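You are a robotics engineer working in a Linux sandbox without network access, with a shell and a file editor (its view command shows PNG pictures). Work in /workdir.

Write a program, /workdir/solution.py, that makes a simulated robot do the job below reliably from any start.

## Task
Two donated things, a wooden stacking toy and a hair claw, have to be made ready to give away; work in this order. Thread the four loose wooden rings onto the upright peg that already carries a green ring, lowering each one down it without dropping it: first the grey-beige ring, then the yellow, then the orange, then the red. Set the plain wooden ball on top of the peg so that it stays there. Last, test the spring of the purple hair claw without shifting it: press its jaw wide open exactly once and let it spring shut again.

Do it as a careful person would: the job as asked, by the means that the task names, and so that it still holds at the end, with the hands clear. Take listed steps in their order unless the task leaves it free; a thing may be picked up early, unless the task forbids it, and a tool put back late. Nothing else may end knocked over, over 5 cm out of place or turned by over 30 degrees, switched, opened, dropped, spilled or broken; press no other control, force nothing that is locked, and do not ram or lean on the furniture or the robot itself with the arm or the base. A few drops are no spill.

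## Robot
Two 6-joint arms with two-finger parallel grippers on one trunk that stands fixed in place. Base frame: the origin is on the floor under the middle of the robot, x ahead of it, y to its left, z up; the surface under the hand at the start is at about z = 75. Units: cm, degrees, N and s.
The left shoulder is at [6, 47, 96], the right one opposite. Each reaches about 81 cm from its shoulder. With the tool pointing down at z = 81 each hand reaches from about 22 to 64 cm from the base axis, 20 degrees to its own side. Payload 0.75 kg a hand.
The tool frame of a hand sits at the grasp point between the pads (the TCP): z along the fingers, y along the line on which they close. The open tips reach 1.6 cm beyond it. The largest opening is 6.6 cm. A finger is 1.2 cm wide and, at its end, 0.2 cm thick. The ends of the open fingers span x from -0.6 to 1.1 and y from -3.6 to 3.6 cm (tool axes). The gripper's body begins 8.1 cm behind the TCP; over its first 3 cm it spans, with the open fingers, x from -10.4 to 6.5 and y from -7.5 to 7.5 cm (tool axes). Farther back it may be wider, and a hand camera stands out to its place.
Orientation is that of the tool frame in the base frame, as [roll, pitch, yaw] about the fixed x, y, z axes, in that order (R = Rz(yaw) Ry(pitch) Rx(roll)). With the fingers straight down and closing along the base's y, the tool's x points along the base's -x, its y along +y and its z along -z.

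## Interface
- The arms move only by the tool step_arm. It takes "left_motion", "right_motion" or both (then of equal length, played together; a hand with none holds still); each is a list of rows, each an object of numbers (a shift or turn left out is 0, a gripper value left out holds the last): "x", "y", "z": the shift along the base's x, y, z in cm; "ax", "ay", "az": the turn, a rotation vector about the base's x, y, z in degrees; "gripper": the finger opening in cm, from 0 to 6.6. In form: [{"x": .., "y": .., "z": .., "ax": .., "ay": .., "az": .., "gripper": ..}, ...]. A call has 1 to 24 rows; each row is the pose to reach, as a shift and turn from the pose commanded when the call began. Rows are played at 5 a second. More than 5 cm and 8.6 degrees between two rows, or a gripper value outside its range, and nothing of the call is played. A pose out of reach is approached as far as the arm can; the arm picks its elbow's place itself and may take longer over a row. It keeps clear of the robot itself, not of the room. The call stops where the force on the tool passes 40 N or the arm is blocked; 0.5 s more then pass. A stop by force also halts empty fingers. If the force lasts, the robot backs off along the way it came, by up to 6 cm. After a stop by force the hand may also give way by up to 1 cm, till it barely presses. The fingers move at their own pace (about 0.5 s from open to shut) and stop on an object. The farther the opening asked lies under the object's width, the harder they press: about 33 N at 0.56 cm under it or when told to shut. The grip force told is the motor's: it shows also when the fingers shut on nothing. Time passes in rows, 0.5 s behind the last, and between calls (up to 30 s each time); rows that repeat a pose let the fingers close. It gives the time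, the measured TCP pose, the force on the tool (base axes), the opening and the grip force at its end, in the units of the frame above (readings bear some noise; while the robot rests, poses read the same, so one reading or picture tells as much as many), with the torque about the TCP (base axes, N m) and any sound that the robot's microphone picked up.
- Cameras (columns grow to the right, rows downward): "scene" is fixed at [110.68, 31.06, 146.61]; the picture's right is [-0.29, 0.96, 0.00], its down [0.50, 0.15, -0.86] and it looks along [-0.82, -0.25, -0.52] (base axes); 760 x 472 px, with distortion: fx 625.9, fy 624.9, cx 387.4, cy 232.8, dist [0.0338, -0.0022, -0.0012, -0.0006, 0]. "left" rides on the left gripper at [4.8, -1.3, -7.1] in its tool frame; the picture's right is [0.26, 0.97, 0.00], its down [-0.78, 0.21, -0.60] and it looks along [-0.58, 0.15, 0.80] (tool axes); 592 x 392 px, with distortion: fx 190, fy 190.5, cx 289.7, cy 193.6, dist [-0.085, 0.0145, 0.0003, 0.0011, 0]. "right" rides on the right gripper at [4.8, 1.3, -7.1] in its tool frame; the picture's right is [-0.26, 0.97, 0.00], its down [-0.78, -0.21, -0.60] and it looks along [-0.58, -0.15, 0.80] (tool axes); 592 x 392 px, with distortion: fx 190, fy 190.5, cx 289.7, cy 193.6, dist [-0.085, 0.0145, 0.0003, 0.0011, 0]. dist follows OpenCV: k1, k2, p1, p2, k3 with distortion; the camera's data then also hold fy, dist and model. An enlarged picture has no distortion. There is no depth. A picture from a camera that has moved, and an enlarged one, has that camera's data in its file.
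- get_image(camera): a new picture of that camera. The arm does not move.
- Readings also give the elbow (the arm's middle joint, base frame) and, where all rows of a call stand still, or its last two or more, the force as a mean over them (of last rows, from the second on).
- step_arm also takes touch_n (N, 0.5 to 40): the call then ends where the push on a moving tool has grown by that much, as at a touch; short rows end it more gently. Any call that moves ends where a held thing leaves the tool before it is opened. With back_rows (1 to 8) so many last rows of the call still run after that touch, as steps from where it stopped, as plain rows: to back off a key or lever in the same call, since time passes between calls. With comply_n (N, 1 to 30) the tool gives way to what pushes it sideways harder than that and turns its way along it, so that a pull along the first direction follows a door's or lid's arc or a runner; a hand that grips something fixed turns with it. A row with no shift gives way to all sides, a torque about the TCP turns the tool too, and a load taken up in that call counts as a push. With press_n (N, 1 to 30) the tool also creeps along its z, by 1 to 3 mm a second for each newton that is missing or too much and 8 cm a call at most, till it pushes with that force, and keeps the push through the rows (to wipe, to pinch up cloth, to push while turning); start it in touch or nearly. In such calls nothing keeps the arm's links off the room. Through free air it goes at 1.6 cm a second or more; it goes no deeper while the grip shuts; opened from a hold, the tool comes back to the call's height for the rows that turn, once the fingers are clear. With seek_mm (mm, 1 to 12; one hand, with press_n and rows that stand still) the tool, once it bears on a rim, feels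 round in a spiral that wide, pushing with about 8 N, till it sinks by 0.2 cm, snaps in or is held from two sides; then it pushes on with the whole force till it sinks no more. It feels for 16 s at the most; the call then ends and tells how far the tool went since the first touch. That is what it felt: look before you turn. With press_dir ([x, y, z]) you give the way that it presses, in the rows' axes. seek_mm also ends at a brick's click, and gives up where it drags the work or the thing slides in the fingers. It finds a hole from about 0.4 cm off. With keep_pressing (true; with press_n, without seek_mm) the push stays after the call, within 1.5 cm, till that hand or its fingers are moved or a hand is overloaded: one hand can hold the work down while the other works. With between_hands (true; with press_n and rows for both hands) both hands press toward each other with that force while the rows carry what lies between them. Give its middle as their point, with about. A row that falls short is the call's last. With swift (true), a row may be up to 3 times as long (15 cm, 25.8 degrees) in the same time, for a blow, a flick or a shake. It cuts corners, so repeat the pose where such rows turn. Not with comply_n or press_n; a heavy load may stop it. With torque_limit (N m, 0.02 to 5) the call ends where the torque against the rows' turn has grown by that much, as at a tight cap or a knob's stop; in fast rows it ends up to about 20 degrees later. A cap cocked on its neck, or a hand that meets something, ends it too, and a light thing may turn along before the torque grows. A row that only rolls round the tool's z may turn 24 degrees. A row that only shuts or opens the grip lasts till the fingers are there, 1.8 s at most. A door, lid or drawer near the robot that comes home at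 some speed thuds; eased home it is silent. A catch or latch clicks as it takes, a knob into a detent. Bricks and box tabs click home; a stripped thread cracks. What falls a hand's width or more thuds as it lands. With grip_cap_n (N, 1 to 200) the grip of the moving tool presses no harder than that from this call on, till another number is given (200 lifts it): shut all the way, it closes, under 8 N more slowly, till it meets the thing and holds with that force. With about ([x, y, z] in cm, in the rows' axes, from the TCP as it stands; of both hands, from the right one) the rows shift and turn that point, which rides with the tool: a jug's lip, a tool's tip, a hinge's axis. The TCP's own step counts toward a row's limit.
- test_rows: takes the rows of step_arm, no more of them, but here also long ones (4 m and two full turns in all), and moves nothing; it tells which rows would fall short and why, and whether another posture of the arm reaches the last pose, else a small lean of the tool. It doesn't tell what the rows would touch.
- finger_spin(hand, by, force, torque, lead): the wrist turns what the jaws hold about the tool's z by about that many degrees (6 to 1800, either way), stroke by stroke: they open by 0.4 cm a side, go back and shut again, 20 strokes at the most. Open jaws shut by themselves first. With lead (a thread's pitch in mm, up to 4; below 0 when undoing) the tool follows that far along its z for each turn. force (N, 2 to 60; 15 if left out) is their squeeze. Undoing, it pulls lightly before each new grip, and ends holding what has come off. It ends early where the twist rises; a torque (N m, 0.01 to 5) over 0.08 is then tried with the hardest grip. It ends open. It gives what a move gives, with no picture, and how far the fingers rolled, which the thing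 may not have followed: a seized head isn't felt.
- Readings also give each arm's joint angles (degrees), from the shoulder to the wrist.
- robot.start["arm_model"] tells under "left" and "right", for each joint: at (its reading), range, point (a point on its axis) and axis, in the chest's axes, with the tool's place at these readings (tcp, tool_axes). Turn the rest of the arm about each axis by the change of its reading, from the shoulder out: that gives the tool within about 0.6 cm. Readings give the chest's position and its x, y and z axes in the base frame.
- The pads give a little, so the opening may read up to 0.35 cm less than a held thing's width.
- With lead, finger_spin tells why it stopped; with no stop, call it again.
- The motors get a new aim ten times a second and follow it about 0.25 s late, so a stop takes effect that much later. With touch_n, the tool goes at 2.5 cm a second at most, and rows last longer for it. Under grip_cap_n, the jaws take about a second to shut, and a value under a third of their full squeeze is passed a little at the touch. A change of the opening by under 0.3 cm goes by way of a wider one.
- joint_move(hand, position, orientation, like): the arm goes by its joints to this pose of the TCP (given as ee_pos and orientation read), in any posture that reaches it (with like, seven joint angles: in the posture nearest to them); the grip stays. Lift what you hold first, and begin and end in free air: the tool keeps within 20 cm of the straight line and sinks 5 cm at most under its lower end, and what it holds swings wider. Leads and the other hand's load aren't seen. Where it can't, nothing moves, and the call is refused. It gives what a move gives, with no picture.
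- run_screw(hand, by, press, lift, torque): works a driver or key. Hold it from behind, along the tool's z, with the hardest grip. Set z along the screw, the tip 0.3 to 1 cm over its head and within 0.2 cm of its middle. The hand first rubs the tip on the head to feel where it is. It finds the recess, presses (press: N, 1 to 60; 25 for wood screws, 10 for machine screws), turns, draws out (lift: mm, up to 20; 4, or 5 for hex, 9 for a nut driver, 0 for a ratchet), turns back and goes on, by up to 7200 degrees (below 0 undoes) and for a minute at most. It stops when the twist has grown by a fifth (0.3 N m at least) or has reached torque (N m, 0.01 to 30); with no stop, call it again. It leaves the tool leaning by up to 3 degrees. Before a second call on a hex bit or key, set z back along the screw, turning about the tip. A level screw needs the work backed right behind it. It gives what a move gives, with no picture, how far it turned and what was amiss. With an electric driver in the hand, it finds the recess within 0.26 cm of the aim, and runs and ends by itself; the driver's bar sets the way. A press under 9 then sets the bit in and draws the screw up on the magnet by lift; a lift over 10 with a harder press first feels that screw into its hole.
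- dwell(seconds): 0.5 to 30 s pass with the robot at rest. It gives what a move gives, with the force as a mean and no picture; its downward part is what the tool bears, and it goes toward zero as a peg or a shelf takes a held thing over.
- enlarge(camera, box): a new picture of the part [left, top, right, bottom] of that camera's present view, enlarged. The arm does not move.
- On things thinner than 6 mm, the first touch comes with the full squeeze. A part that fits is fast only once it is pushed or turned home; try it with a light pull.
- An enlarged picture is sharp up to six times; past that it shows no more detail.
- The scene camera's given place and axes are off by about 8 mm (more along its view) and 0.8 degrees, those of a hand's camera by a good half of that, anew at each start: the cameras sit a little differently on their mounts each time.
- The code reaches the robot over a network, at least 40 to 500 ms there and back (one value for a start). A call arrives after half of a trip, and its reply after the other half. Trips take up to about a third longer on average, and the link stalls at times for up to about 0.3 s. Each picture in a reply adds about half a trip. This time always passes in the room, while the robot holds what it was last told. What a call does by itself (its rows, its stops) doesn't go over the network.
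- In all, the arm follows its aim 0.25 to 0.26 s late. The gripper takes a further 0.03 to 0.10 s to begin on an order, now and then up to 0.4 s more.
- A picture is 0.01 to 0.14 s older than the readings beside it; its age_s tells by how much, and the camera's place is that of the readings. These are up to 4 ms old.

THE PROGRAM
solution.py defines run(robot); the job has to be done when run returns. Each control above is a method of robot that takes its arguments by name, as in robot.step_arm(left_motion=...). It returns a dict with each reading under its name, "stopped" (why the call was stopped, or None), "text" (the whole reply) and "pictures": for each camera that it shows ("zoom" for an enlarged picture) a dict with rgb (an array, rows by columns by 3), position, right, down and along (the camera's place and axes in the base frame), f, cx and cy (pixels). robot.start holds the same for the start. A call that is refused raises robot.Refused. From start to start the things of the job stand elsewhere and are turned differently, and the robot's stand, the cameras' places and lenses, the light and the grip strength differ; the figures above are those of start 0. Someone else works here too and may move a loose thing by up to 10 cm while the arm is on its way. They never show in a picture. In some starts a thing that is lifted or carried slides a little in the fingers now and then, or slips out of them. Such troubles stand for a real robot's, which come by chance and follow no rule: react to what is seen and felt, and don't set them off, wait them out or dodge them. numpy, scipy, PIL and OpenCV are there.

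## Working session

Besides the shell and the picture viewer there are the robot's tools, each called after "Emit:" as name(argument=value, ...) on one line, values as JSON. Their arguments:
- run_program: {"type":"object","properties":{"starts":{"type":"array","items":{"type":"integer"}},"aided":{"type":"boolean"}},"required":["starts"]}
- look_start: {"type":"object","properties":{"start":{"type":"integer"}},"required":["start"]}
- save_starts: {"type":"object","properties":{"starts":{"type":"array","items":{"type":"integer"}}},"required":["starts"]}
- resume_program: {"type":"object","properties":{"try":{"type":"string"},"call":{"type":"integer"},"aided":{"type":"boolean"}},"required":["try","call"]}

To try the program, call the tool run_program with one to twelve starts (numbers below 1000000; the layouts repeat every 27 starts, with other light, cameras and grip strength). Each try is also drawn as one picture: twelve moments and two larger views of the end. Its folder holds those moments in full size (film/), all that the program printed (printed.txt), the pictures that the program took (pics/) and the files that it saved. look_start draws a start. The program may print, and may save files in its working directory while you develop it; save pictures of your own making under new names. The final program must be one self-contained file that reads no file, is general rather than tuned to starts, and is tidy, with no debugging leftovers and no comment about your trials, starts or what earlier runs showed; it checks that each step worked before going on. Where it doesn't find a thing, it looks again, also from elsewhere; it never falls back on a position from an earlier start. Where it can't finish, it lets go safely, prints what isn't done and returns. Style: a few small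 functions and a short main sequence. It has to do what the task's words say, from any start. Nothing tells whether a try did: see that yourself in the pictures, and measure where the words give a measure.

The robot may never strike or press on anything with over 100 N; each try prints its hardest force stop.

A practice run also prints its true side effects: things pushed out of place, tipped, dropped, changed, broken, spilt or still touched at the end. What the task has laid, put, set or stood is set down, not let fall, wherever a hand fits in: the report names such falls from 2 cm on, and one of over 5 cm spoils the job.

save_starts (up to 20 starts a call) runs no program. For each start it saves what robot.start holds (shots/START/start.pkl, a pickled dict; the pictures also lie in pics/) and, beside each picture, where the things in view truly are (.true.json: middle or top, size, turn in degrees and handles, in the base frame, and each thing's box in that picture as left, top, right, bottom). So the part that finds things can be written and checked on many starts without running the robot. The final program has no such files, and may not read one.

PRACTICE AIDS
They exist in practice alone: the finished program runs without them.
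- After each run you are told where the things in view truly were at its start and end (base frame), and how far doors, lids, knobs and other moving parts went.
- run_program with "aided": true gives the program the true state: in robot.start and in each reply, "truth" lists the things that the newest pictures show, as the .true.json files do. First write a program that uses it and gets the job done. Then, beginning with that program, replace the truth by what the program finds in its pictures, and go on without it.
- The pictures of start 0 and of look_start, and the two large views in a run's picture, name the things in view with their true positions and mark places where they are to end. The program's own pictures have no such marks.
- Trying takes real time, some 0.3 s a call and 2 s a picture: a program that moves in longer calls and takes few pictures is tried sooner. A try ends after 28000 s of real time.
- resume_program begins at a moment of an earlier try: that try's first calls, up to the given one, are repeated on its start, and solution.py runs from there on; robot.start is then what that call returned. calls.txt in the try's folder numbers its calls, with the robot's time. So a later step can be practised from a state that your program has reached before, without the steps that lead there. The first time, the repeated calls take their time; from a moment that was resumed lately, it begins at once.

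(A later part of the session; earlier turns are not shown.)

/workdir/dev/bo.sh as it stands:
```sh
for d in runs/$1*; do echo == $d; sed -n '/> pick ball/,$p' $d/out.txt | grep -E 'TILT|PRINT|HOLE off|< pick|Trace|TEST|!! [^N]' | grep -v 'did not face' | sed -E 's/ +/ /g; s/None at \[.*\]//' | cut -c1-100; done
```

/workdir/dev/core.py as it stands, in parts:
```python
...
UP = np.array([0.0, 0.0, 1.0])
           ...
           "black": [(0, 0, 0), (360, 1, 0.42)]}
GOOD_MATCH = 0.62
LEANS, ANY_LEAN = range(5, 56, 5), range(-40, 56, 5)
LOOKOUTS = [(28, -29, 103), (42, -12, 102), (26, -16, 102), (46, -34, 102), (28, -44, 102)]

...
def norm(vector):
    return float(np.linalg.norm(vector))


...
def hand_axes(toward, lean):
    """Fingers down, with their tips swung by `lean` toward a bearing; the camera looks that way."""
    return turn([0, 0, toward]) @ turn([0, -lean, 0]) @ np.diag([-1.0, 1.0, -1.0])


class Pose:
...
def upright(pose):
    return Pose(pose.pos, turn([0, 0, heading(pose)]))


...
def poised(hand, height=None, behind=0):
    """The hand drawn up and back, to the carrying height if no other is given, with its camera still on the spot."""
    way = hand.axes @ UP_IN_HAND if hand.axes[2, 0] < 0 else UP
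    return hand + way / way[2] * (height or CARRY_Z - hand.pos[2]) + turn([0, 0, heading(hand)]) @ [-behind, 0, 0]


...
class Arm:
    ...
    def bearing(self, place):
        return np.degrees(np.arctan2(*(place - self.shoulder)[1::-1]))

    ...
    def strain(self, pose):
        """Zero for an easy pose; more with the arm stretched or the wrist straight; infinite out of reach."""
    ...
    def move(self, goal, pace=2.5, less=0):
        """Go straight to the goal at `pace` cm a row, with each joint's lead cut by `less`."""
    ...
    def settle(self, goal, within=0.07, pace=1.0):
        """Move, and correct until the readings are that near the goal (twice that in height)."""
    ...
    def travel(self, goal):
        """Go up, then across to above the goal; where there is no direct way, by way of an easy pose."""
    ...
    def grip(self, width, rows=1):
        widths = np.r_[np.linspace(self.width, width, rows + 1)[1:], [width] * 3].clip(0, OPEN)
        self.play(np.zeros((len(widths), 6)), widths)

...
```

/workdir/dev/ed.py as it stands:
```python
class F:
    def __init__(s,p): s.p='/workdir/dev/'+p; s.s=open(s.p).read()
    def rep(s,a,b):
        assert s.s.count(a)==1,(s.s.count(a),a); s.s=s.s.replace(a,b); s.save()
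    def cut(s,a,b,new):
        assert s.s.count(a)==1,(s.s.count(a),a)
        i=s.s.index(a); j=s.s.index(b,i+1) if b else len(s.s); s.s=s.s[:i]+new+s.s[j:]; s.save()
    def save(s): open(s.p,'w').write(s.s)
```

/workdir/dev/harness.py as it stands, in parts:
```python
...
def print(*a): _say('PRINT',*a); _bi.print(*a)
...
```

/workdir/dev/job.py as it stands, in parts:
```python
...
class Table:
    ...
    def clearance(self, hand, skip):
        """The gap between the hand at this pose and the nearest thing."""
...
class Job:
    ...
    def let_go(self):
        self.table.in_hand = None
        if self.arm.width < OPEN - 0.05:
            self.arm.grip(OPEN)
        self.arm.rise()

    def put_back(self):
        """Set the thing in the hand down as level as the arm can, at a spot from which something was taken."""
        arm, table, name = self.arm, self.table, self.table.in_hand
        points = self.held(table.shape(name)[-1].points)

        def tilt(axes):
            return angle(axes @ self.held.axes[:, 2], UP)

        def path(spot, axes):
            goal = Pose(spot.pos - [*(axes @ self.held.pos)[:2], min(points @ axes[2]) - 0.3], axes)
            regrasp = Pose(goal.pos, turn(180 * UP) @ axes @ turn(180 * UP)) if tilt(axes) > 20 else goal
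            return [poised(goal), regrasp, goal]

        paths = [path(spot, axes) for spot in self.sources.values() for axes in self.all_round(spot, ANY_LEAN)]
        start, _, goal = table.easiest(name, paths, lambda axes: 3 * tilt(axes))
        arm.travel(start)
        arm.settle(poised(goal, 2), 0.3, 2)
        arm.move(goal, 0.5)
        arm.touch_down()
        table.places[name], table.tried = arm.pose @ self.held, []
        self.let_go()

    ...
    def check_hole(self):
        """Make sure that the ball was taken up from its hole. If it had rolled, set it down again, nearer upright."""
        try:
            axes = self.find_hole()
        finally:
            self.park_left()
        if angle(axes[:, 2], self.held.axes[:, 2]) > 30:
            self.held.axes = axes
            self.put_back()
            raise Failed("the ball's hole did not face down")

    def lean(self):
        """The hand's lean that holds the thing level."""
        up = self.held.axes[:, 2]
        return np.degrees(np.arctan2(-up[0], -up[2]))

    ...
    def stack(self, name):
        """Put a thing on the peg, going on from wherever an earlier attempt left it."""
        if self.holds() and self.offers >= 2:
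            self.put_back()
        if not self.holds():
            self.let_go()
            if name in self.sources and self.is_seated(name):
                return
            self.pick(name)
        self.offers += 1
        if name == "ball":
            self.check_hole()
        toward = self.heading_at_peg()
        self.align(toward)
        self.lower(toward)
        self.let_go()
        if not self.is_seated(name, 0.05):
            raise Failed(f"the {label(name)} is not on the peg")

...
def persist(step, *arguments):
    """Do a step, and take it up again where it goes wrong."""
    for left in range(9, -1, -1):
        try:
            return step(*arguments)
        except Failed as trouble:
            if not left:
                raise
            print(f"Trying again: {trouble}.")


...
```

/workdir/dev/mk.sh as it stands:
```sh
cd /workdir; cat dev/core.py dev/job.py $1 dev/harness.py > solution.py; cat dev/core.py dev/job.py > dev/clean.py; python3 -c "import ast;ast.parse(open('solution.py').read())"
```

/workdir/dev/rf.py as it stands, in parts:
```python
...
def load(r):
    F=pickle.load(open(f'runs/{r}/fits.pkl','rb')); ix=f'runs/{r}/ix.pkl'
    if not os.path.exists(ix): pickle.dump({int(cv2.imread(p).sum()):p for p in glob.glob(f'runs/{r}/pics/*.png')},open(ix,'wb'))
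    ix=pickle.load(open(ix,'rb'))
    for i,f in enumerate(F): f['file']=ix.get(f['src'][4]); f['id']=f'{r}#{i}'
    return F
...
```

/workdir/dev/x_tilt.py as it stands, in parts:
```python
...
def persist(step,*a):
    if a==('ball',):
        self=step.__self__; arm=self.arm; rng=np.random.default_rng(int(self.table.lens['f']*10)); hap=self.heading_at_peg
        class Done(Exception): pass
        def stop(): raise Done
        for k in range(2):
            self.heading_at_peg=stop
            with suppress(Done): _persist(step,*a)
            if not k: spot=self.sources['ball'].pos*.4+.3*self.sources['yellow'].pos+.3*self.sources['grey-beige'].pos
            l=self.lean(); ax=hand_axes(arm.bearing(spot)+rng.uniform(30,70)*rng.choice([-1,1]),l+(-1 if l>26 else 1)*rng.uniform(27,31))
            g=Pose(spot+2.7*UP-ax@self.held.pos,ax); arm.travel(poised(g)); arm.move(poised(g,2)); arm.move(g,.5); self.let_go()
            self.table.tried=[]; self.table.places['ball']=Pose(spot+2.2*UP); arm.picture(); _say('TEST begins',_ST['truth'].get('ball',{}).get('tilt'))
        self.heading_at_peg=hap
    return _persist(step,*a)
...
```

Emit:
run_program(starts=[44,45,46,47], aided=true)

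```text
start 44: the program ran to its end; ended at 478 s after 289 calls; force stops 0; side effects: none; picture: runs/037_start44/film.png
truly, at the start (base frame, cm): stacking ring middle [61.4, -14.6, 75.9], turned -137.0 degrees; stacking peg middle [44.8, -22.6, 81.3], turned 159.0 degrees; stacking ring middle [47.0, -13.0, 75.9], turned -90.0 degrees; stacking ring middle [43.1, -32.2, 75.9], turned 102.0 degrees; stacking ring middle [30.8, -16.5, 75.9], turned -52.0 degrees; wooden ball middle [46.4, -1.6, 77.2], turned -168.0 degrees; hair claw jaw middle [40.8, 0.0, 76.7], turned to -0.0 degrees (shut 0.0, open 60.0); stacking ring middle [44.8, -22.6, 77.7], turned 159.0 degrees; gift box lid middle [59.9, 27.0, 83.9], turned -88.0 degrees; packing card middle [52.0, 59.0, 75.0], turned -90.0 degrees; ink pad middle [64.0, 55.0, 75.8], turned -90.0 degrees
truly, at the end (base frame, cm): stacking ring middle [44.5, -22.7, 79.6], turned -175.0 degrees; stacking peg middle [44.5, -22.7, 81.3], turned 159.0 degrees; stacking ring middle [44.5, -22.7, 81.4], turned -108.0 degrees; stacking ring middle [44.6, -22.6, 83.3], turned 55.0 degrees; stacking ring middle [44.6, -22.7, 85.1], turned -9.0 degrees; wooden ball middle [29.9, -16.7, 77.2], turned 9.0 degrees; hair claw jaw middle [40.7, 0.2, 76.7], turned to -0.0 degrees (shut 0.0, open 60.0); stacking ring middle [44.5, -22.7, 77.7], turned 159.0 degrees; hair claw middle [38.3, 0.2, 77.2], turned -89.0 degrees; gift box lid middle [59.9, 27.0, 83.9], turned -88.0 degrees; packing card middle [52.0, 59.0, 75.0], turned -90.0 degrees; song book middle [61.1, -33.0, 75.6], turned -102.0 degrees; ink pad middle [64.0, 55.0, 75.8], turned -90.0 degrees; gift box middle [59.9, 27.0, 79.8], turned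 -88.0 degrees; rubber stamp middle [62.0, 65.0, 78.9], turned -90.0 degrees
truly, parts that move: hair claw jaw turns from 0 (shut) to 60 (open) degrees: -0 at the start, -0 to -0 on the way, -0 at the end; rear wheels turns from 0 (shut) to 360 (open) degrees: -0 at the start, -0 to -0 on the way, -0 at the end; front wheels turns from 0 (shut) to 360 (open) degrees: -0 at the start, -0 to -0 on the way, -0 at the end
Trying again: the ball's hole did not face down.
Trying again: the hand is held back.
Not done: putting the ball on the peg, testing the claw (a move was refused: it found no way there; nothing moved).

start 45: the program ran to its end; ended at 330 s after 202 calls; force stops 0; side effects: none; picture: runs/037_start45/film.png
truly, at the start (base frame, cm): stacking ring middle [52.5, -16.0, 75.9], turned -122.0 degrees; stacking peg middle [37.0, -23.1, 81.3], turned -91.0 degrees; stacking ring middle [41.1, -8.4, 75.9], turned 163.0 degrees; stacking ring middle [34.7, -33.4, 75.9], turned -129.0 degrees; stacking ring middle [23.8, -19.4, 75.9], turned 114.0 degrees; wooden ball middle [63.5, -9.1, 77.2], turned -3.0 degrees; hair claw jaw middle [35.8, 0.0, 76.7], turned to -0.0 degrees (shut 0.0, open 60.0); gift box lid middle [54.9, 27.0, 83.9], turned -88.0 degrees; stacking ring middle [37.0, -23.1, 77.7], turned -91.0 degrees; packing card middle [47.0, 59.0, 75.0], turned -90.0 degrees; nail polish bottle cap middle [53.1, -56.7, 79.5], turned -90.0 degrees; ink pad middle [59.0, 55.0, 75.8], turned -90.0 degrees; nail polish bottle cap middle [52.5, -59.7, 79.5], turned -90.0 degrees; nail polish bottle cap middle [50.1, -61.8, 79.5], turned -90.0 degrees; nail polish bottle cap middle [57.3, -55.5, 79.5], turned -90.0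 degrees; nail polish bottle cap middle [47.7, -63.9, 79.5], turned -90.0 degrees
truly, at the end (base frame, cm): stacking ring middle [36.8, -23.2, 79.6], turned -100.0 degrees; stacking peg middle [36.9, -23.1, 81.3], turned -90.0 degrees; stacking ring middle [36.7, -23.1, 81.4], turned 82.0 degrees; stacking ring middle [36.7, -23.1, 83.3], turned 162.0 degrees; stacking ring middle [36.8, -23.2, 85.1], turned 2.0 degrees; wooden ball middle [53.1, -15.6, 77.2], turned -41.0 degrees; hair claw jaw middle [35.8, 0.0, 76.7], turned to -0.0 degrees (shut 0.0, open 60.0); stacking ring middle [36.9, -23.1, 77.7], turned -90.0 degrees; song book middle [56.1, -33.0, 75.6], turned -102.0 degrees; hair claw middle [33.4, 0.0, 77.2], turned -90.0 degrees; gift box lid middle [54.9, 27.0, 83.9], turned -88.0 degrees; teddy bear middle [76.0, -32.4, 76.8]; wooden lorry middle [82.6, -11.4, 77.7], turned -70.0 degrees; rear wheels middle [81.6, -8.6, 76.3], turned to -0.0 degrees (shut 0.0, open 360.0); packing card middle [47.0, 59.0, 75.0], turned -90.0 degrees; front wheels middle [83.6, -14.2, 76.3], turned to -0.0 degrees (shut 0.0, open 360.0)
truly, parts that move: hair claw jaw turns from 0 (shut) to 60 (open) degrees: -0 at the start, -0 to -0 on the way, -0 at the end; kitchen scale tare button slides from 0 (shut) to 2 (open) mm: -0 at the start, -0 to -0 on the way, -0 at the end; rear wheels turns from 0 (shut) to 360 (open) degrees: -0 at the start, -0 to -0 on the way, -0 at the end; front wheels turns from 0 (shut) to 360 (open) degrees: -0 at the start, -0 to -0 on the way, -0 at the end
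Not done: putting the ball on the peg, testing the claw (a move was refused: it found no way there; nothing moved).

start 46: the program ran to its end; ended at 354 s after 206 calls; force stops 0; side effects: none; picture: runs/037_start46/film.png
truly, at the start (base frame, cm): stacking ring middle [62.4, -16.8, 75.9], turned 86.0 degrees; stacking peg middle [42.2, -25.1, 81.3], turned 93.0 degrees; stacking ring middle [46.4, -14.9, 75.9], turned 177.0 degrees; stacking ring middle [36.7, -36.4, 75.9], turned 171.0 degrees; stacking ring middle [33.1, -20.4, 75.9], turned 70.0 degrees; wooden ball middle [53.1, 3.0, 77.2], turned 55.0 degrees; hair claw jaw middle [40.8, 0.0, 76.7], turned to -0.0 degrees (shut 0.0, open 60.0); hair claw middle [38.4, 0.0, 77.2], turned -90.0 degrees; stacking ring middle [42.2, -25.1, 77.7], turned 93.0 degrees
truly, at the end (base frame, cm): stacking ring middle [42.1, -25.3, 79.6], turned 89.0 degrees; stacking peg middle [42.2, -25.2, 81.3], turned 93.0 degrees; stacking ring middle [42.0, -25.2, 81.4], turned 173.0 degrees; stacking ring middle [42.2, -25.2, 83.3], turned 102.0 degrees; stacking ring middle [42.2, -25.1, 85.1], turned 117.0 degrees; wooden ball middle [63.0, -17.1, 77.2], turned 55.0 degrees; hair claw jaw middle [40.8, 0.0, 76.7], turned to -0.0 degrees (shut 0.0, open 60.0); song book middle [61.1, -33.0, 75.6], turned -102.0 degrees; stacking ring middle [42.2, -25.2, 77.7], turned 93.0 degrees; teddy bear middle [81.0, -32.4, 76.8]; wooden lorry middle [87.6, -11.4, 77.7], turned -70.0 degrees; rear wheels middle [86.6, -8.6, 76.3], turned to -0.0 degrees (shut 0.0, open 360.0); front wheels middle [88.6, -14.2, 76.3], turned to -0.0 degrees (shut 0.0, open 360.0); xylophone mallet middle [70.1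, -44.1, 76.1], turned 5.0 degrees; hair claw middle [38.4, 0.0, 77.2], turned -90.0 degrees; gift box lid middle [59.9, 27.0, 83.9], turned -88.0 degrees
truly, parts that move: hair claw jaw turns from 0 (shut) to 60 (open) degrees: -0 at the start, -0 to -0 on the way, -0 at the end; rear wheels turns from 0 (shut) to 360 (open) degrees: -0 at the start, -0 to -0 on the way, -0 at the end; front wheels turns from 0 (shut) to 360 (open) degrees: -0 at the start, -0 to -0 on the way, -0 at the end
Not done: putting the ball on the peg, testing the claw (a move was refused: it found no way there; nothing moved).

start 47: the program ran to its end; ended at 332 s after 224 calls; force stops 0; side effects: none; picture: runs/037_start47/film.png
truly, at the start (base frame, cm): stacking ring middle [53.4, -17.3, 75.9], turned -99.0 degrees; stacking peg middle [34.4, -25.3, 81.3], turned 171.0 degrees; stacking ring middle [39.2, -8.5, 75.9], turned -116.0 degrees; stacking ring middle [34.0, -37.5, 75.9], turned 105.0 degrees; stacking ring middle [25.1, -29.4, 75.9], turned -81.0 degrees; wooden ball middle [49.7, 0.1, 77.2], turned 152.0 degrees; hair claw jaw middle [30.8, 0.0, 76.7], turned to -0.0 degrees (shut 0.0, open 60.0); gift box lid middle [49.9, 27.0, 83.9], turned -88.0 degrees; packing card middle [42.0, 59.0, 75.0], turned -90.0 degrees; ink pad middle [54.0, 55.0, 75.8], turned -90.0 degrees; rubber stamp middle [52.0, 65.0, 78.9], turned -90.0 degrees; gift box middle [49.9, 27.0, 79.8], turned -88.0 degrees; kitchen scale tare button middle [63.4, 51.5, 76.9], slid to -0.0 (shut 0.0, open 0.2); nail polish bottle cap middle [48.1, -56.7, 79.5], turned -90.0 degrees; nail polish bottle cap middle [45.1, -61.8, 79.5], turned -90.0 degrees; nail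 polish bottle cap middle [47.5, -59.7, 79.5], turned -90.0 degrees
truly, at the end (base frame, cm): stacking ring middle [34.6, -25.3, 79.6], turned -72.0 degrees; stacking peg middle [34.4, -25.3, 81.3], turned 171.0 degrees; stacking ring middle [34.5, -25.4, 85.1], turned 144.0 degrees; wooden ball middle [49.9, 0.5, 77.2], turned 173.0 degrees; hair claw jaw middle [30.8, 0.0, 76.7], turned to -0.0 degrees (shut 0.0, open 60.0); hair claw middle [28.4, 0.0, 77.2], turned -90.0 degrees; gift box lid middle [49.9, 27.0, 83.9], turned -88.0 degrees; gift box middle [49.9, 27.0, 79.8], turned -88.0 degrees; rear wheels middle [76.6, -8.6, 76.3], turned to -0.0 degrees (shut 0.0, open 360.0); packing card middle [42.0, 59.0, 75.0], turned -90.0 degrees; stacking ring middle [34.4, -25.3, 77.7], turned 171.0 degrees; wooden lorry middle [77.6, -11.4, 77.7], turned -70.0 degrees; ink pad middle [54.0, 55.0, 75.8], turned -90.0 degrees; front wheels middle [78.6, -14.2, 76.3], turned to -0.0 degrees (shut 0.0, open 360.0); rubber stamp middle [52.0, 65.0, 78.9], turned -90.0 degrees; song book middle [51.1, -33.0, 75.6], turned -102.0 degrees
truly, parts that move: hair claw jaw turns from 0 (shut) to 60 (open) degrees: -0 at the start, -0 to -0 on the way, -0 at the end; kitchen scale tare button slides from 0 (shut) to 2 (open) mm: -0 at the start, -0 to -0 on the way, -0 at the end; rear wheels turns from 0 (shut) to 360 (open) degrees: -0 at the start, -0 to -0 on the way, -0 at the end; front wheels turns from 0 (shut) to 360 (open) degrees: -0 at the start, -0 to -0 on the way, -0 at the end
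Not done: putting the ball on the peg, testing the claw (a move was refused: it found no way there; nothing moved).
```

```bash
cd /workdir && sh dev/bo.sh 037
```

```text
== runs/037_start44
173 277s < pick  lean 25 w 4.5
176 283s HOLE off by 3 in hand [ 0.44 -0.05 0.9 ]
183 300s TEST begins 151
207 337s < pick  lean 15 w 4.3
213 346s HOLE off by 147 in hand [-0.4 0.52 -0.76]
223 365s TILT before 110 [30.8, -16.2, 77.3] Fz 5.7 dz -0.58 lean -39 twist 39
226 371s TILT after 151
245 403s < pick  lean 20 w 4.36
257 417s HOLE off by 159 in hand [-0.64 -0.09 -0.76]
262 431s PRINT Trying again: the hand is held back.
275 451s HOLE off by 2 in hand [-0.61 -0.11 -0.78]
277 457s PRINT Not done: putting the ball on the peg, testing the claw (a move was refused: it found
283 470s TILT before 92 [30.5, -16.7, 77.3] Fz 7.5 dz -0.01 lean -40 twist 39
286 476s TILT after 94
== runs/037_start45
184 294s < pick  lean 35 w 4.35
187 300s HOLE off by 2 in hand [ 0.59 -0.03 0.81]
189 306s PRINT Not done: putting the ball on the peg, testing the claw (a move was refused: it found
197 324s TILT before 2 [53.0, -15.6, 77.7] Fz 6.0 dz -1.05 lean 36 twist -40
200 330s TILT after 0
== runs/037_start46
188 319s < pick  lean 34 w 4.4
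191 325s HOLE off by 3 in hand [ 0.54 -0.04 0.84]
193 331s PRINT Not done: putting the ball on the peg, testing the claw (a move was refused: it found
201 348s TILT before 3 [62.9, -17.1, 77.4] Fz 5.2 dz -1.17 lean 37 twist 20
204 354s TILT after 0
== runs/037_start47
205 296s < pick  lean 30 w 4.33
208 302s HOLE off by 5 in hand [ 0.49 -0.08 0.87]
210 308s PRINT Not done: putting the ball on the peg, testing the claw (a move was refused: it found
218 324s TILT before 2 [49.9, 0.4, 77.4] Fz 5.0 dz -1.14 lean 32 twist 20
221 330s TILT after 0
```

```bash
cd /workdir && sed -n '/^25[7-9]/p;/^26[0-3]/p' runs/037_start44/out.txt | sed -E 's/ +/ /g' | cut -c1-260; echo; sed -n '/^44[3-8]/p' runs/036_start45/out.txt | sed -E 's/ +/ /g' | cut -c1-260 | tail -8; grep -h OFFSET runs/03[67]*/out.txt | awk '{print $4,$5,$6}' | sort -rn | head -5;  grep -h OFFSET runs/03[67]*/out.txt | wc -l
```

```text
257 417s fit#173 ball share 0.59 like 0.92 ok d [ 2.48 0.65 -0.63] [-0. -0. -0.] err [ 2.75 0.43 -0.67] true [36.2, -16.1, 108.3] tilt 117
257 417s HOLE shade 0.5 view 65 tilt 124 true 117
257 417s HOLE off by 159 in hand [-0.64 -0.09 -0.76]
258 422s > put_back
259 422s !! None ['every row is in reach']
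261 430s mv [ -0.12 -0.18 -16.5 ] miss [-0.32 -0.41 -0.77] F [5.9, 10.7, -1.8] w 4.37
262 431s mv [0.32 0.41 0.77] miss [-0.21 -0.35 -0.74] F [5.0, 9.1, -5.5] w 4.37
262 431s PRINT Trying again: the hand is held back.
263 435s mv [ 0. 0. 17.42] miss [0.34 0.55 0.25] F [-5.3, -10.5, -7.7] w 4.37

445 619s mv [ 0.05 0.09 -0.39] miss [-0.06 -0.11 0.38] F [-0.3, 3.2, 5.2] w 6.6
446 620s !! None ["right hand out of reach, approached as far as the arm can: row 1 (row 1: the arm would meet the robot's body; short by 0.5 cm and 0.0 degrees)"]
446 620s mv [ 0.06 0.11 -0.38] miss [-0.06 -0.13 0.36] F [0.5, 2.5, 6.1] w 6.6
447 620s fit#204 ball share 0.89 like 1.00 ok d [0.06 0.03 0.06] [ 0. -0. -0.] err [-0.47 -0.22 -0.24] true [24.0, -22.3, 77.2] tilt 151
448 622s !! None ["right hand out of reach, approached as far as the arm can: row 1 (row 1: the arm would meet the robot's body; short by 0.6 cm and 0.0 degrees)"]
448 622s mv [ 0.11 0.16 -2.3 ] miss [-0.13 -0.18 2.3 ] F [-0.3, 2.7, 4.8] w 6.6
448 622s PRINT Trying again: the hand is held back.
448 622s > let_go
0.44 red -1.0
0.43 grey-beige -3.6
0.41 orange -3.0
0.4 yellow -1.0
0.4 orange -1.0
108
```

```bash
cd /workdir/dev && python3 - <<'E'
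from ed import F
j=F('job.py'); c=F('core.py')
j.rep('''        arm.settle(poised(goal, 2), 0.3, 2)
        arm.move(goal, 0.5)
''','''        arm.move(poised(goal, 2.5), 1.5)
        arm.move(goal, 0.5)
''')
j.rep('''            self.held.axes = axes
            self.put_back()
''','''            self.held.axes, self.offers = axes, MOST_OFFERS
''')
j.rep('If it had rolled, set it down again, nearer upright.','If it had rolled, it needs a new grip.')
j.rep('self.offers >= 2','self.offers >= MOST_OFFERS')
c.rep('GOOD_MATCH = 0.62\n','GOOD_MATCH = 0.62\nMOST_OFFERS = 2  # how often a thing is brought to the peg before it is set down and taken anew\n')
c.rep('range(-40, 56, 5)','range(-45, 56, 5)')
j.rep('range(9, -1, -1)','range(11, -1, -1)')
x=F('x_tilt.py')
x.cut("            l=self.lean(); ax=","            self.table.tried=[]","""            while True:
                l=self.lean()+rng.choice([-1,1])*rng.uniform(27,31); ax=hand_axes(arm.bearing(spot)+rng.uniform(-90,90),l); g=Pose(spot+2.7*UP-ax@self.held.pos,ax)
                if l<60 and max(arm.strain(g),arm.strain(poised(g)))<9 and self.table.clearance(g,'ball')>2: break
                spot=spot+(np.array([46,-10,spot[2]])-spot)*.01
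            arm.travel(poised(g)); arm.move(poised(g,2)); arm.move(g,.5); self.let_go()
""")
E
cd .. && sh dev/mk.sh dev/x_tilt.py
```

```text
(no output)
```

Emit:
run_program(starts=[44,45,46,47], aided=true)

```text
start 44: the program ran to its end; ended at 1540 s after 908 calls; force stops 0; side effects: none; picture: runs/038_start44/film.png
truly, at the start (base frame, cm): stacking ring middle [61.4, -14.6, 75.9], turned -137.0 degrees; stacking peg middle [44.8, -22.6, 81.3], turned 159.0 degrees; stacking ring middle [47.0, -13.0, 75.9], turned -90.0 degrees; stacking ring middle [43.1, -32.2, 75.9], turned 102.0 degrees; stacking ring middle [30.8, -16.5, 75.9], turned -52.0 degrees; wooden ball middle [46.4, -1.6, 77.2], turned -168.0 degrees; hair claw jaw middle [40.8, 0.0, 76.7], turned to -0.0 degrees (shut 0.0, open 60.0); stacking ring middle [44.8, -22.6, 77.7], turned 159.0 degrees; gift box lid middle [59.9, 27.0, 83.9], turned -88.0 degrees; packing card middle [52.0, 59.0, 75.0], turned -90.0 degrees; ink pad middle [64.0, 55.0, 75.8], turned -90.0 degrees
truly, at the end (base frame, cm): stacking ring middle [44.7, -22.7, 79.6], turned -163.0 degrees; stacking peg middle [44.7, -22.7, 81.3], turned 159.0 degrees; stacking ring middle [44.7, -22.8, 81.4], turned -107.0 degrees; stacking ring middle [44.7, -22.9, 83.3], turned 55.0 degrees; stacking ring middle [44.7, -22.8, 85.1], turned -10.0 degrees; wooden ball middle [44.7, -22.7, 88.3], turned -70.0 degrees; hair claw jaw middle [40.1, 1.3, 76.7], turned to -0.0 degrees (shut 0.0, open 60.0); hair claw middle [37.6, 1.3, 77.2], turned -91.0 degrees; stacking ring middle [44.8, -22.7, 77.7], turned 159.0 degrees; gift box lid middle [59.9, 27.0, 83.9], turned -88.0 degrees;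 packing card middle [52.0, 59.0, 75.0], turned -90.0 degrees; gift box middle [59.9, 27.0, 79.8], turned -88.0 degrees; ink pad middle [64.0, 55.0, 75.8], turned -90.0 degrees; rubber stamp middle [62.0, 65.0, 78.9], turned -90.0 degrees
truly, parts that move: hair claw jaw turns from 0 (shut) to 60 (open) degrees: -0 at the start, -0 to 60 on the way, -0 at the end; rear wheels turns from 0 (shut) to 360 (open) degrees: -0 at the start, -0 to -0 on the way, -0 at the end; front wheels turns from 0 (shut) to 360 (open) degrees: -0 at the start, -0 to -0 on the way, -0 at the end
Trying again: the grey-beige ring is not where it was.
Trying again: the ball's hole did not face down.
Trying again: the ball's hole did not face down.
Trying again: the ball's hole did not face down.
Trying again: the ball's hole did not face down.
Trying again: the ball's hole did not face down.
Trying again: the ball's hole did not face down.
Trying again: the ball's hole did not face down.
Trying again: the ball's hole did not face down.
Trying again: the ball's hole did not face down.
Trying again: the ball's hole did not face down.
Trying again: the ball's hole did not face down.
Trying again: the ball's hole did not face down.
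Trying again: the ball's hole did not face down.
Trying again: the ball's hole did not face down.
Trying again: the hand is held back.
Trying again: the ball's hole did not face down.

start 45: the program ran to its end; ended at 1351 s after 746 calls; force stops 0; side effects: none; picture: runs/038_start45/film.png
truly, at the start (base frame, cm): stacking ring middle [52.5, -16.0, 75.9], turned -122.0 degrees; stacking peg middle [37.0, -23.1, 81.3], turned -91.0 degrees; stacking ring middle [41.1, -8.4, 75.9], turned 163.0 degrees; stacking ring middle [34.7, -33.4, 75.9], turned -129.0 degrees; stacking ring middle [23.8, -19.4, 75.9], turned 114.0 degrees; wooden ball middle [63.5, -9.1, 77.2], turned -3.0 degrees; hair claw jaw middle [35.8, 0.0, 76.7], turned to -0.0 degrees (shut 0.0, open 60.0); gift box lid middle [54.9, 27.0, 83.9], turned -88.0 degrees; stacking ring middle [37.0, -23.1, 77.7], turned -91.0 degrees; packing card middle [47.0, 59.0, 75.0], turned -90.0 degrees; nail polish bottle cap middle [53.1, -56.7, 79.5], turned -90.0 degrees; ink pad middle [59.0, 55.0, 75.8], turned -90.0 degrees; nail polish bottle cap middle [52.5, -59.7, 79.5], turned -90.0 degrees; nail polish bottle cap middle [50.1, -61.8, 79.5], turned -90.0 degrees; nail polish bottle cap middle [57.3, -55.5, 79.5], turned -90.0 degrees; nail polish bottle cap middle [47.7, -63.9, 79.5], turned -90.0 degrees
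truly, at the end (base frame, cm): stacking ring middle [36.6, -23.1, 79.6], turned -139.0 degrees; stacking peg middle [36.8, -23.1, 81.3], turned -91.0 degrees; stacking ring middle [36.7, -23.2, 81.4], turned 82.0 degrees; stacking ring middle [36.7, -23.1, 85.1], turned 3.0 degrees; wooden ball middle [36.8, -23.2, 88.3], turned -45.0 degrees; hair claw jaw middle [35.8, 0.1, 76.7], turned to -0.0 degrees (shut 0.0, open 60.0); hair claw middle [33.3, 0.1, 77.2], turned -90.0 degrees; stacking ring middle [36.8, -23.1, 77.7], turned -91.0 degrees; gift box lid middle [54.9, 27.0, 83.9], turned -88.0 degrees; packing card middle [47.0, 59.0, 75.0], turned -90.0 degrees; gift box middle [54.9, 27.0, 79.8], turned -88.0 degrees; ink pad middle [59.0, 55.0, 75.8], turned -90.0 degrees; rubber stamp middle [57.0, 65.0, 78.9], turned -90.0 degrees; kitchen scale tare button middle [68.4, 51.5, 76.9], slid to -0.0 (shut 0.0, open 0.2); song book middle [56.0, -33.1, 75.6], turned -102.0 degrees
truly, parts that move: hair claw jaw turns from 0 (shut) to 60 (open) degrees: -0 at the start, -0 to 60 on the way, -0 at the end; kitchen scale tare button slides from 0 (shut) to 2 (open) mm: -0 at the start, -0 to -0 on the way, -0 at the end; rear wheels turns from 0 (shut) to 360 (open) degrees: -0 at the start, -0 to -0 on the way, -0 at the end; front wheels turns from 0 (shut) to 360 (open) degrees: -0 at the start, -0 to -0 on the way, -0 at the end
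Trying again: the ball's hole did not face down.
Trying again: the ball's hole did not face down.
Trying again: the ball's hole did not face down.
Trying again: the ball's hole did not face down.
Trying again: the ball's hole did not face down.
Trying again: the ball's hole did not face down.
Trying again: the ball's hole did not face down.
Trying again: the ball's hole did not face down.
Trying again: the ball's hole did not face down.
Trying again: the ball's hole did not face down.
Trying again: the ball's hole did not face down.
Trying again: the ball's hole did not face down.

start 46: the program ran to its end; ended at 861 s after 477 calls; force stops 0; side effects: none; picture: runs/038_start46/film.png
truly, at the start (base frame, cm): stacking ring middle [62.4, -16.8, 75.9], turned 86.0 degrees; stacking peg middle [42.2, -25.1, 81.3], turned 93.0 degrees; stacking ring middle [46.4, -14.9, 75.9], turned 177.0 degrees; stacking ring middle [36.7, -36.4, 75.9], turned 171.0 degrees; stacking ring middle [33.1, -20.4, 75.9], turned 70.0 degrees; wooden ball middle [53.1, 3.0, 77.2], turned 55.0 degrees; hair claw jaw middle [40.8, 0.0, 76.7], turned to -0.0 degrees (shut 0.0, open 60.0); hair claw middle [38.4, 0.0, 77.2], turned -90.0 degrees; stacking ring middle [42.2, -25.1, 77.7], turned 93.0 degrees
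truly, at the end (base frame, cm): stacking ring middle [42.1, -25.2, 79.6], turned 89.0 degrees; stacking peg middle [42.2, -25.2, 81.3], turned 92.0 degrees; stacking ring middle [42.1, -25.4, 81.4], turned 174.0 degrees; stacking ring middle [42.1, -25.4, 83.3], turned 113.0 degrees; stacking ring middle [42.3, -25.3, 85.1], turned 114.0 degrees; wooden ball middle [42.1, -25.3, 88.3], turned -58.0 degrees; hair claw jaw middle [40.5, 1.1, 76.7], turned to -0.0 degrees (shut 0.0, open 60.0); hair claw middle [38.1, 1.1, 77.2], turned -90.0 degrees; stacking ring middle [42.1, -25.2, 77.7], turned 92.0 degrees; gift box lid middle [59.9, 27.0, 83.9], turned -88.0 degrees; gift box middle [59.9, 27.0, 79.8], turned -88.0 degrees; packing card middle [52.0, 59.0, 75.0], turned -90.0 degrees; rubber stamp middle [62.0, 65.0, 78.9], turned -90.0 degrees
truly, parts that move: hair claw jaw turns from 0 (shut) to 60 (open) degrees: -0 at the start, -0 to 60 on the way, -0 at the end; rear wheels turns from 0 (shut) to 360 (open) degrees: -0 at the start, -0 to -0 on the way, -0 at the end; front wheels turns from 0 (shut) to 360 (open) degrees: -0 at the start, -0 to -0 on the way, -0 at the end
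Trying again: the ball's hole did not face down.
Trying again: the hand is held back.
Trying again: the ball's hole did not face down.
Trying again: the ball's hole did not face down.
Trying again: the ball's hole did not face down.
Trying again: the ball's hole did not face down.

start 47: the program ran to its end; ended at 1166 s after 674 calls; force stops 0; side effects: none; picture: runs/038_start47/film.png
truly, at the start (base frame, cm): stacking ring middle [53.4, -17.3, 75.9], turned -99.0 degrees; stacking peg middle [34.4, -25.3, 81.3], turned 171.0 degrees; stacking ring middle [39.2, -8.5, 75.9], turned -116.0 degrees; stacking ring middle [34.0, -37.5, 75.9], turned 105.0 degrees; stacking ring middle [25.1, -29.4, 75.9], turned -81.0 degrees; wooden ball middle [49.7, 0.1, 77.2], turned 152.0 degrees; hair claw jaw middle [30.8, 0.0, 76.7], turned to -0.0 degrees (shut 0.0, open 60.0); gift box lid middle [49.9, 27.0, 83.9], turned -88.0 degrees; packing card middle [42.0, 59.0, 75.0], turned -90.0 degrees; ink pad middle [54.0, 55.0, 75.8], turned -90.0 degrees; rubber stamp middle [52.0, 65.0, 78.9], turned -90.0 degrees; gift box middle [49.9, 27.0, 79.8], turned -88.0 degrees; kitchen scale tare button middle [63.4, 51.5, 76.9], slid to -0.0 (shut 0.0, open 0.2); nail polish bottle cap middle [48.1, -56.7, 79.5], turned -90.0 degrees; nail polish bottle cap middle [45.1, -61.8, 79.5], turned -90.0 degrees; nail polish bottle cap middle [47.5, -59.7, 79.5], turned -90.0 degrees
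truly, at the end (base frame, cm): stacking ring middle [34.3, -25.2, 79.6], turned -113.0 degrees; stacking peg middle [34.4, -25.3, 81.3], turned 171.0 degrees; stacking ring middle [34.4, -25.4, 81.4], turned -178.0 degrees; stacking ring middle [34.4, -25.4, 83.3], turned 35.0 degrees; stacking ring middle [34.4, -25.5, 85.1], turned 144.0 degrees; wooden ball middle [34.4, -25.4, 88.3], turned 53.0 degrees; hair claw jaw middle [30.9, 0.1, 76.7], turned to -0.0 degrees (shut 0.0, open 60.0); hair claw middle [28.5, 0.1, 77.2], turned -90.0 degrees; gift box lid middle [49.9, 27.0, 83.9], turned -88.0 degrees; stacking ring middle [34.4, -25.3, 77.7], turned 171.0 degrees; packing card middle [42.0, 59.0, 75.0], turned -90.0 degrees; ink pad middle [54.0, 55.0, 75.8], turned -90.0 degrees; gift box middle [49.9, 27.0, 79.8], turned -88.0 degrees; rubber stamp middle [52.0, 65.0, 78.9], turned -90.0 degrees; kitchen scale tare button middle [63.4, 51.5, 76.9], slid to -0.0 (shut 0.0, open 0.2); song book middle [51.1, -33.0, 75.6], turned -102.0 degrees
truly, parts that move: hair claw jaw turns from 0 (shut) to 60 (open) degrees: -0 at the start, -0 to 60 on the way, -0 at the end; kitchen scale tare button slides from 0 (shut) to 2 (open) mm: -0 at the start, -0 to -0 on the way, -0 at the end; rear wheels turns from 0 (shut) to 360 (open) degrees: -0 at the start, -0 to -0 on the way, -0 at the end; front wheels turns from 0 (shut) to 360 (open) degrees: -0 at the start, -0 to -0 on the way, -0 at the end
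Trying again: the yellow ring is not where it was.
Trying again: the ball's hole did not face down.
Trying again: the ball's hole did not face down.
Trying again: the ball's hole did not face down.
Trying again: the ball's hole did not face down.
Trying again: the ball's hole did not face down.
Trying again: the ball's hole did not face down.
Trying again: the ball's hole did not face down.
Trying again: the ball's hole did not face down.
Trying again: the ball's hole did not face down.
Trying again: the ball's hole did not face down.
```

```bash
cd /workdir && sh dev/bo.sh 038
```

```text
== runs/038_start44
189 310s < pick  lean 25 w 4.49
192 315s HOLE off by 6 in hand [ 0.42 -0.11 0.9 ]
199 333s TEST begins 180
220 370s < pick  lean 20 w 4.24
226 380s HOLE off by 175 in hand [-0.39 0.06 -0.92]
233 398s TILT before 114 [30.8, -16.6, 77.3] Fz 9.7 dz -0.02 lean -45 twist 39
236 404s TILT after 151
255 436s < pick  lean 20 w 4.37
267 451s HOLE off by 153 in hand [-0.67 -0.23 -0.71]
274 470s TILT before 89 [30.8, -16.7, 77.3] Fz 9.1 dz -0.02 lean -45 twist 39
277 476s TILT after 151
299 513s < pick  lean 20 w 4.37
305 522s HOLE off by 147 in hand [ 0.18 0.21 -0.96]
312 542s TILT before 119 [28.8, -21.4, 77.3] Fz 6.1 dz -0.06 lean 55 twist 60
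315 548s TILT after 151
334 579s < pick  lean 46 w 4.35
349 598s HOLE off by 90 in hand [-0. 1. -0.]
356 618s TILT before 147 [31.1, -16.4, 77.3] Fz 8.3 dz -0.25 lean 0 twist 0
359 624s TILT after 151
376 652s < pick  lean 25 w 4.35
382 660s HOLE off by 151 in hand [-0.07 -0.05 -1. ]
389 680s TILT before 134 [31.8, -17.2, 77.3] Fz 8.1 dz -0.08 lean 56 twist 40
392 686s TILT after 151
408 712s < pick  lean 46 w 4.35
423 730s HOLE off by 90 in hand [-0. 1. -0.]
430 749s TILT before 149 [30.8, -14.5, 77.7] Fz 4.8 dz -0.35 lean -9 twist 0
433 755s TILT after 180
451 783s < pick  lean 30 w 4.25
457 792s HOLE off by 179 in hand [ 0.48 0.01 -0.88]
464 812s TILT before 99 [31.7, -17.2, 77.3] Fz 11.5 dz -0.24 lean 56 twist 40
467 817s TILT after 94
485 848s < pick  lean 45 w 4.5
488 854s HOLE off by 93 in hand [ 0.74 -0.07 0.67]
495 876s TILT before 2 [43.1, -32.9, 77.3] Fz 7.9 dz -0.03 lean 50 twist 41
498 881s TILT after 0
514 908s < pick  lean 20 w 4.46
517 915s HOLE off by 3 in hand [ 0.34 -0.05 0.94]
524 933s TEST begins 180
547 972s < pick  lean 20 w 4.21
553 982s HOLE off by 177 in hand [-0.37 0.03 -0.93]
560 1001s TILT before 115 [30.9, -16.6, 77.3] Fz 7.0 dz -0.03 lean -45 twist 39
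563 1007s TILT after 151
583 1041s < pick  lean 20 w 4.44
598 1059s HOLE off by 90 in hand [-0. 1. -0.]
605 1078s TILT before 140 [31.1, -16.5, 77.3] Fz 6.0 dz -0.48 lean 5 twist -1
608 1084s TILT after 151
631 1118s < pick  lean 20 w 4.46
646 1136s HOLE off by 90 in hand [-0. 1. -0.]
653 1154s TILT before 161 [31.1, -16.2, 77.3] Fz 4.7 dz -0.41 lean -4 twist 0
656 1160s TILT after 151
674 1188s < pick  lean 30 w 4.39
689 1206s HOLE off by 90 in hand [-0. 1. -0.]
696 1224s TILT before 151 [31.1, -16.3, 77.3] Fz 5.1 dz -0.27 lean -5 twist 0
699 1230s TILT after 151
715 1254s < pick  lean 30 w 4.45
721 1263s HOLE off by 152 in hand [ 0.78 -0.25 -0.57]
728 1281s TILT before 75 [31.4, -16.6, 77.3] Fz 8.6 dz -0.12 lean 55 twist 41
731 1287s TILT after 122
751 1318s < pick  lean 20 w 4.41
763 1333s HOLE off by 123 in hand [-0.97 0.11 -0.22]
774 1351s TILT before 59 [28.8, -10.5, 77.1] Fz 9.7 dz -0.26 lean -45 twist -59
777 1357s TILT after 59
810 1379s PRINT Trying again: the hand is held back.
828 1411s < pick  lean 20 w 4.37
840 1425s HOLE off by 62 in hand [-0.67 -0.1 0.74]
847 1442s TILT before 10 [30.9, -16.4, 77.4] Fz 8.6 dz -0.18 lean -40 twist 39
850 1448s TILT after 0
866 1472s < pick  lean 25 w 4.35
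869 1478s HOLE off by 6 in hand [ 0.43 -0.11 0.89]
== runs/038_start45
190 316s < pick  lean 35 w 4.35
193 322s HOLE off by 1 in hand [ 0.59 -0.02 0.81]
200 341s TEST begins 180
223 380s < pick  lean 20 w 4.23
229 389s HOLE off by 178 in hand [-0.37 0.03 -0.93]
236 408s TILT before 114 [52.3, -16.1, 77.3] Fz 7.5 dz -0.02 lean -45 twist -89
239 414s TILT after 151
261 453s < pick  lean 19 w 4.31
267 462s HOLE off by 149 in hand [-0.19 0.51 -0.84]
274 481s TILT before 119 [49.9, -12.9, 77.3] Fz 8.8 dz 0.0 lean -45 twist -89
277 487s TILT after 151
299 525s < pick  lean 19 w 4.52
305 534s HOLE off by 151 in hand [ 0.08 0.28 -0.96]
312 552s TILT before 133 [46.9, -11.0, 77.3] Fz 7.9 dz -0.78 lean 40 twist -80
315 558s TILT after 122
331 586s < pick  lean 45 w 4.37
334 591s HOLE off by 120 in hand [0.95 0.22 0.23]
341 610s TILT before 40 [48.3, -9.7, 78.0] Fz 4.5 dz -1.01 lean 40 twist -80
344 616s TILT after 151
366 654s < pick  lean 20 w 4.26
381 674s HOLE off by 90 in hand [-0. 1. -0.]
388 694s TILT before 138 [24.5, -19.5, 77.3] Fz 8.5 dz -0.38 lean 0 twist -20
391 700s TILT after 180
409 727s < pick  lean 15 w 4.21
415 736s HOLE off by 177 in hand [ 0.32 0.02 -0.95]
422 754s TILT before 127 [41.2, -8.4, 77.3] Fz 10.3 dz -0.13 lean 35 twist 90
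425 760s TILT after 122
442 790s < pick  lean 45 w 4.28
445 798s HOLE off by 120 in hand [0.87 0.47 0.15]
452 818s TILT before 51 [41.1, -8.4, 77.3] Fz 8.1 dz -0.13 lean 35 twist 90
455 824s TILT after 56
474 858s < pick  lean 25 w 4.36
478 866s HOLE off by 56 in hand [0.48 0.27 0.84]
485 886s TILT before 18 [53.1, -15.7, 77.5] Fz 8.2 dz -0.77 lean 31 twist -40
488 892s TILT after 0
510 931s < pick  lean 35 w 4.44
513 938s HOLE off by 4 in hand [ 0.57 -0.08 0.82]
520 956s TEST begins 122
541 990s < pick  lean 20 w 4.23
547 1000s HOLE off by 120 in hand [ 0.36 0.66 -0.66]
554 1019s TILT before 111 [41.1, -8.4, 77.3] Fz 11.4 dz -0.04 lean 35 twist 90
557 1025s TILT after 151
579 1064s < pick  lean 20 w 4.32
591 1081s HOLE off by 150 in hand [-0.7 -0.24 -0.67]
599 1101s TILT before 86 [52.4, -16.1, 77.3] Fz 9.3 dz -0.04 lean -45 twist -89
602 1107s TILT after 122
623 1141s < pick  lean 20 w 4.19
635 1156s HOLE off by 126 in hand [-0.86 0.41 -0.32]
643 1176s TILT before 65 [52.7, -16.0, 77.3] Fz 7.7 dz -0.05 lean -45 twist -89
646 1182s TILT after 59
666 1216s < pick  lean 45 w 4.45
670 1224s HOLE off by 60 in hand [ 0.26 -0.03 0.97]
677 1241s TILT before 1 [52.7, -16.4, 77.3] Fz 6.2 dz -0.02 lean 16 twist 0
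680 1247s TILT after 0
698 1277s < pick  lean 20 w 4.47
701 1282s HOLE off by 2 in hand [ 0.35 -0.04 0.94]
== runs/038_start46
185 320s < pick  lean 35 w 4.39
188 326s HOLE off by 4 in hand [ 0.55 -0.06 0.83]
195 343s TEST begins 0
215 379s < pick  lean 20 w 4.41
218 385s HOLE off by 3 in hand [ 0.33 -0.06 0.94]
225 403s TEST begins 151
246 440s < pick  lean 20 w 4.51
258 456s HOLE off by 155 in hand [-0.62 -0.25 -0.74]
265 476s TILT before 94 [36.1, -36.5, 77.2] Fz 7.7 dz -0.01 lean -45 twist -39
268 481s TILT after 151
278 499s PRINT Trying again: the hand is held back.
296 531s < pick  lean 20 w 4.28
302 541s HOLE off by 145 in hand [-0.48 0.54 -0.69]
309 560s TILT before 100 [32.1, -34.0, 77.2] Fz 7.7 dz 0.02 lean -45 twist -68
312 566s TILT after 98
339 596s < pick  lean 40 w 4.31
342 603s HOLE off by 102 in hand [ 0.77 -0.51 0.38]
349 622s TILT before 37 [32.5, -34.4, 77.5] Fz 6.8 dz -0.63 lean 50 twist -70
352 628s TILT after 60
368 656s < pick  lean 6 w 4.4
371 662s HOLE off by 57 in hand [ 0.71 -0.35 0.61]
378 681s TILT before 26 [32.7, -34.1, 77.5] Fz 8.4 dz -0.14 lean 45 twist -70
381 687s TILT after 59
399 717s < pick  lean 4 w 4.48
402 722s HOLE off by 57 in hand [ 0.88 -0.08 0.48]
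409 742s TILT before 11 [62.0, -16.5, 77.4] Fz 7.9 dz -0.03 lean 56 twist -40
412 748s TILT after 0
430 778s < pick  lean 30 w 4.46
433 784s HOLE off by 4 in hand [ 0.48 -0.08 0.88]
== runs/038_start47
218 320s < pick  lean 30 w 4.31
221 325s HOLE off by 5 in hand [ 0.49 -0.09 0.87]
228 345s TEST begins 151
245 373s < pick  lean 20 w 4.51
251 383s HOLE off by 153 in hand [-0. -0.33 -0.94]
258 402s TILT before 121 [44.8, -15.2, 77.2] Fz 11.1 dz -0.36 lean 55 twist -80
261 409s TILT after 122
280 443s < pick  lean 45 w 4.35
283 448s HOLE off by 123 in hand [ 0.94 -0.28 0.18]
290 468s TILT before 27 [45.0, -15.0, 77.5] Fz 8.0 dz -0.05 lean 55 twist -80
293 475s TILT after 151
310 504s < pick  lean 5 w 4.51
316 512s HOLE off by 149 in hand [ 0.34 0.29 -0.89]
323 532s TILT before 104 [49.2, -18.0, 77.3] Fz 11.3 dz -0.38 lean 55 twist 80
326 538s TILT after 151
347 572s < pick  lean 20 w 4.31
353 581s HOLE off by 151 in hand [-0.19 0.47 -0.86]
361 601s TILT before 118 [48.8, -13.7, 77.3] Fz 9.4 dz -0.5 lean -45 twist 89
364 608s TILT after 151
387 645s < pick  lean 20 w 4.35
402 664s HOLE off by 90 in hand [-0. 1. -0.]
409 683s TILT before 135 [32.4, -9.0, 77.3] Fz 9.4 dz -0.25 lean 1 twist 20
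412 689s TILT after 180
429 716s < pick  lean 45 w 4.36
435 724s HOLE off by 179 in hand [ 0.7 0.01 -0.72]
442 743s TILT before 94 [32.0, -9.3, 77.2] Fz 10.0 dz -0.51 lean 40 twist 70
445 749s TILT after 94
466 783s < pick  lean 30 w 4.38
469 789s HOLE off by 95 in hand [ 0.88 -0.24 0.41]
476 811s TILT before 15 [53.5, -17.3, 77.5] Fz 9.2 dz -0.06 lean 56 twist 30
479 817s TILT after 0
502 855s < pick  lean 35 w 4.45
505 860s HOLE off by 5 in hand [ 0.57 -0.08 0.82]
512 878s TEST begins 180
532 912s < pick  lean 20 w 4.37
538 921s HOLE off by 178 in hand [-0.37 0.03 -0.93]
545 938s TILT before 115 [40.2, -5.0, 77.3] Fz 8.9 dz -0.43 lean -45 twist -99
548 945s TILT after 122
565 973s < pick  lean 25 w 4.37
569 981s HOLE off by 121 in hand [ 0.92 0.35 -0.15]
576 1000s TILT before 62 [32.0, -9.2, 77.2] Fz 9.1 dz -0.57 lean 40 twist 70
579 1007s TILT after 59
595 1033s < pick  lean 25 w 4.43
598 1039s HOLE off by 60 in hand [0.58 0.04 0.81]
605 1059s TILT before 4 [53.6, -16.8, 77.3] Fz 11.2 dz -0.48 lean 36 twist 40
608 1065s TILT after 0
631 1101s < pick  lean 20 w 4.46
634 1106s HOLE off by 5 in hand [ 0.34 -0.08 0.94]
```

```bash
cd /workdir && cat > dev/when.py <<'E'
import pickle,numpy as np,sys
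for r in sys.argv[2:]:
    L=pickle.load(open(f'/workdir/runs/{r}/log.pkl','rb')); last={}; pose=None
    for c,(n,k,x) in enumerate(L):
        if 'right_ee_pos' in x: pose=(x['right_ee_pos'],x['right_orientation'])
        for t in x.get('truth') or []:
            if t['name'] in sys.argv[1].split(','):
                p=np.array(t['centre']); l=last.get(t['name'])
                if l is not None and np.linalg.norm(p-l[1])>0.12: print(r,t['name'],l[0],'->',c,l[1],p,pose)
                last[t['name']]=(c,p)
E
python3 dev/when.py 'hair claw jaw,song book' 038_start44 038_start45 038_start46 038_start47
```

```text
038_start44 hair claw jaw 196 -> 197 [40.8  0.  76.7] [40.1  0.6 76.7] ([46.07, -9.17, 78.01], [178.0, -6.6, -48.6])
038_start44 hair claw jaw 521 -> 522 [40.1  0.6 76.7] [40.   1.1 76.7] ([45.98, -9.6, 78.54], [178.2, -12.5, -49.4])
038_start44 hair claw jaw 904 -> 905 [40.   1.1 76.7] [40.3  1.2 77.1] ([38.8, 0.82, 79.82], [179.1, 17.4, -88.7])
038_start44 hair claw jaw 905 -> 906 [40.3  1.2 77.1] [40.1  1.3 76.7] ([38.85, 0.72, 79.79], [179.0, 17.2, -88.7])
038_start45 hair claw jaw 738 -> 739 [35.8  0.  76.7] [36.2  0.1 77.1] ([34.7, 0.09, 80.84], [178.0, 23.1, -93.8])
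038_start45 hair claw jaw 739 -> 740 [36.2  0.1 77.1] [35.8  0.1 76.7] ([34.8, 0.03, 80.83], [178.1, 23.1, -94.0])
038_start46 hair claw jaw 222 -> 223 [40.8  0.  76.7] [40.2  1.  76.7] ([45.77, -9.29, 78.72], [176.5, -6.8, -47.0])
038_start46 hair claw jaw 473 -> 474 [40.2  1.  76.7] [40.6  1.2 77. ] ([39.42, 0.17, 80.77], [176.6, 18.2, -88.9])
038_start46 hair claw jaw 474 -> 475 [40.6  1.2 77. ] [40.5  1.1 76.7] ([39.42, 0.18, 80.81], [176.6, 18.2, -88.9])
038_start47 hair claw jaw 668 -> 669 [30.8  0.  76.7] [31.5  0.  77.3] ([29.59, 0.14, 80.27], [179.9, 19.8, -89.5])
038_start47 hair claw jaw 669 -> 670 [31.5  0.  77.3] [30.9  0.1 76.7] ([29.49, 0.2, 80.25], [179.7, 20.0, -89.5])
```

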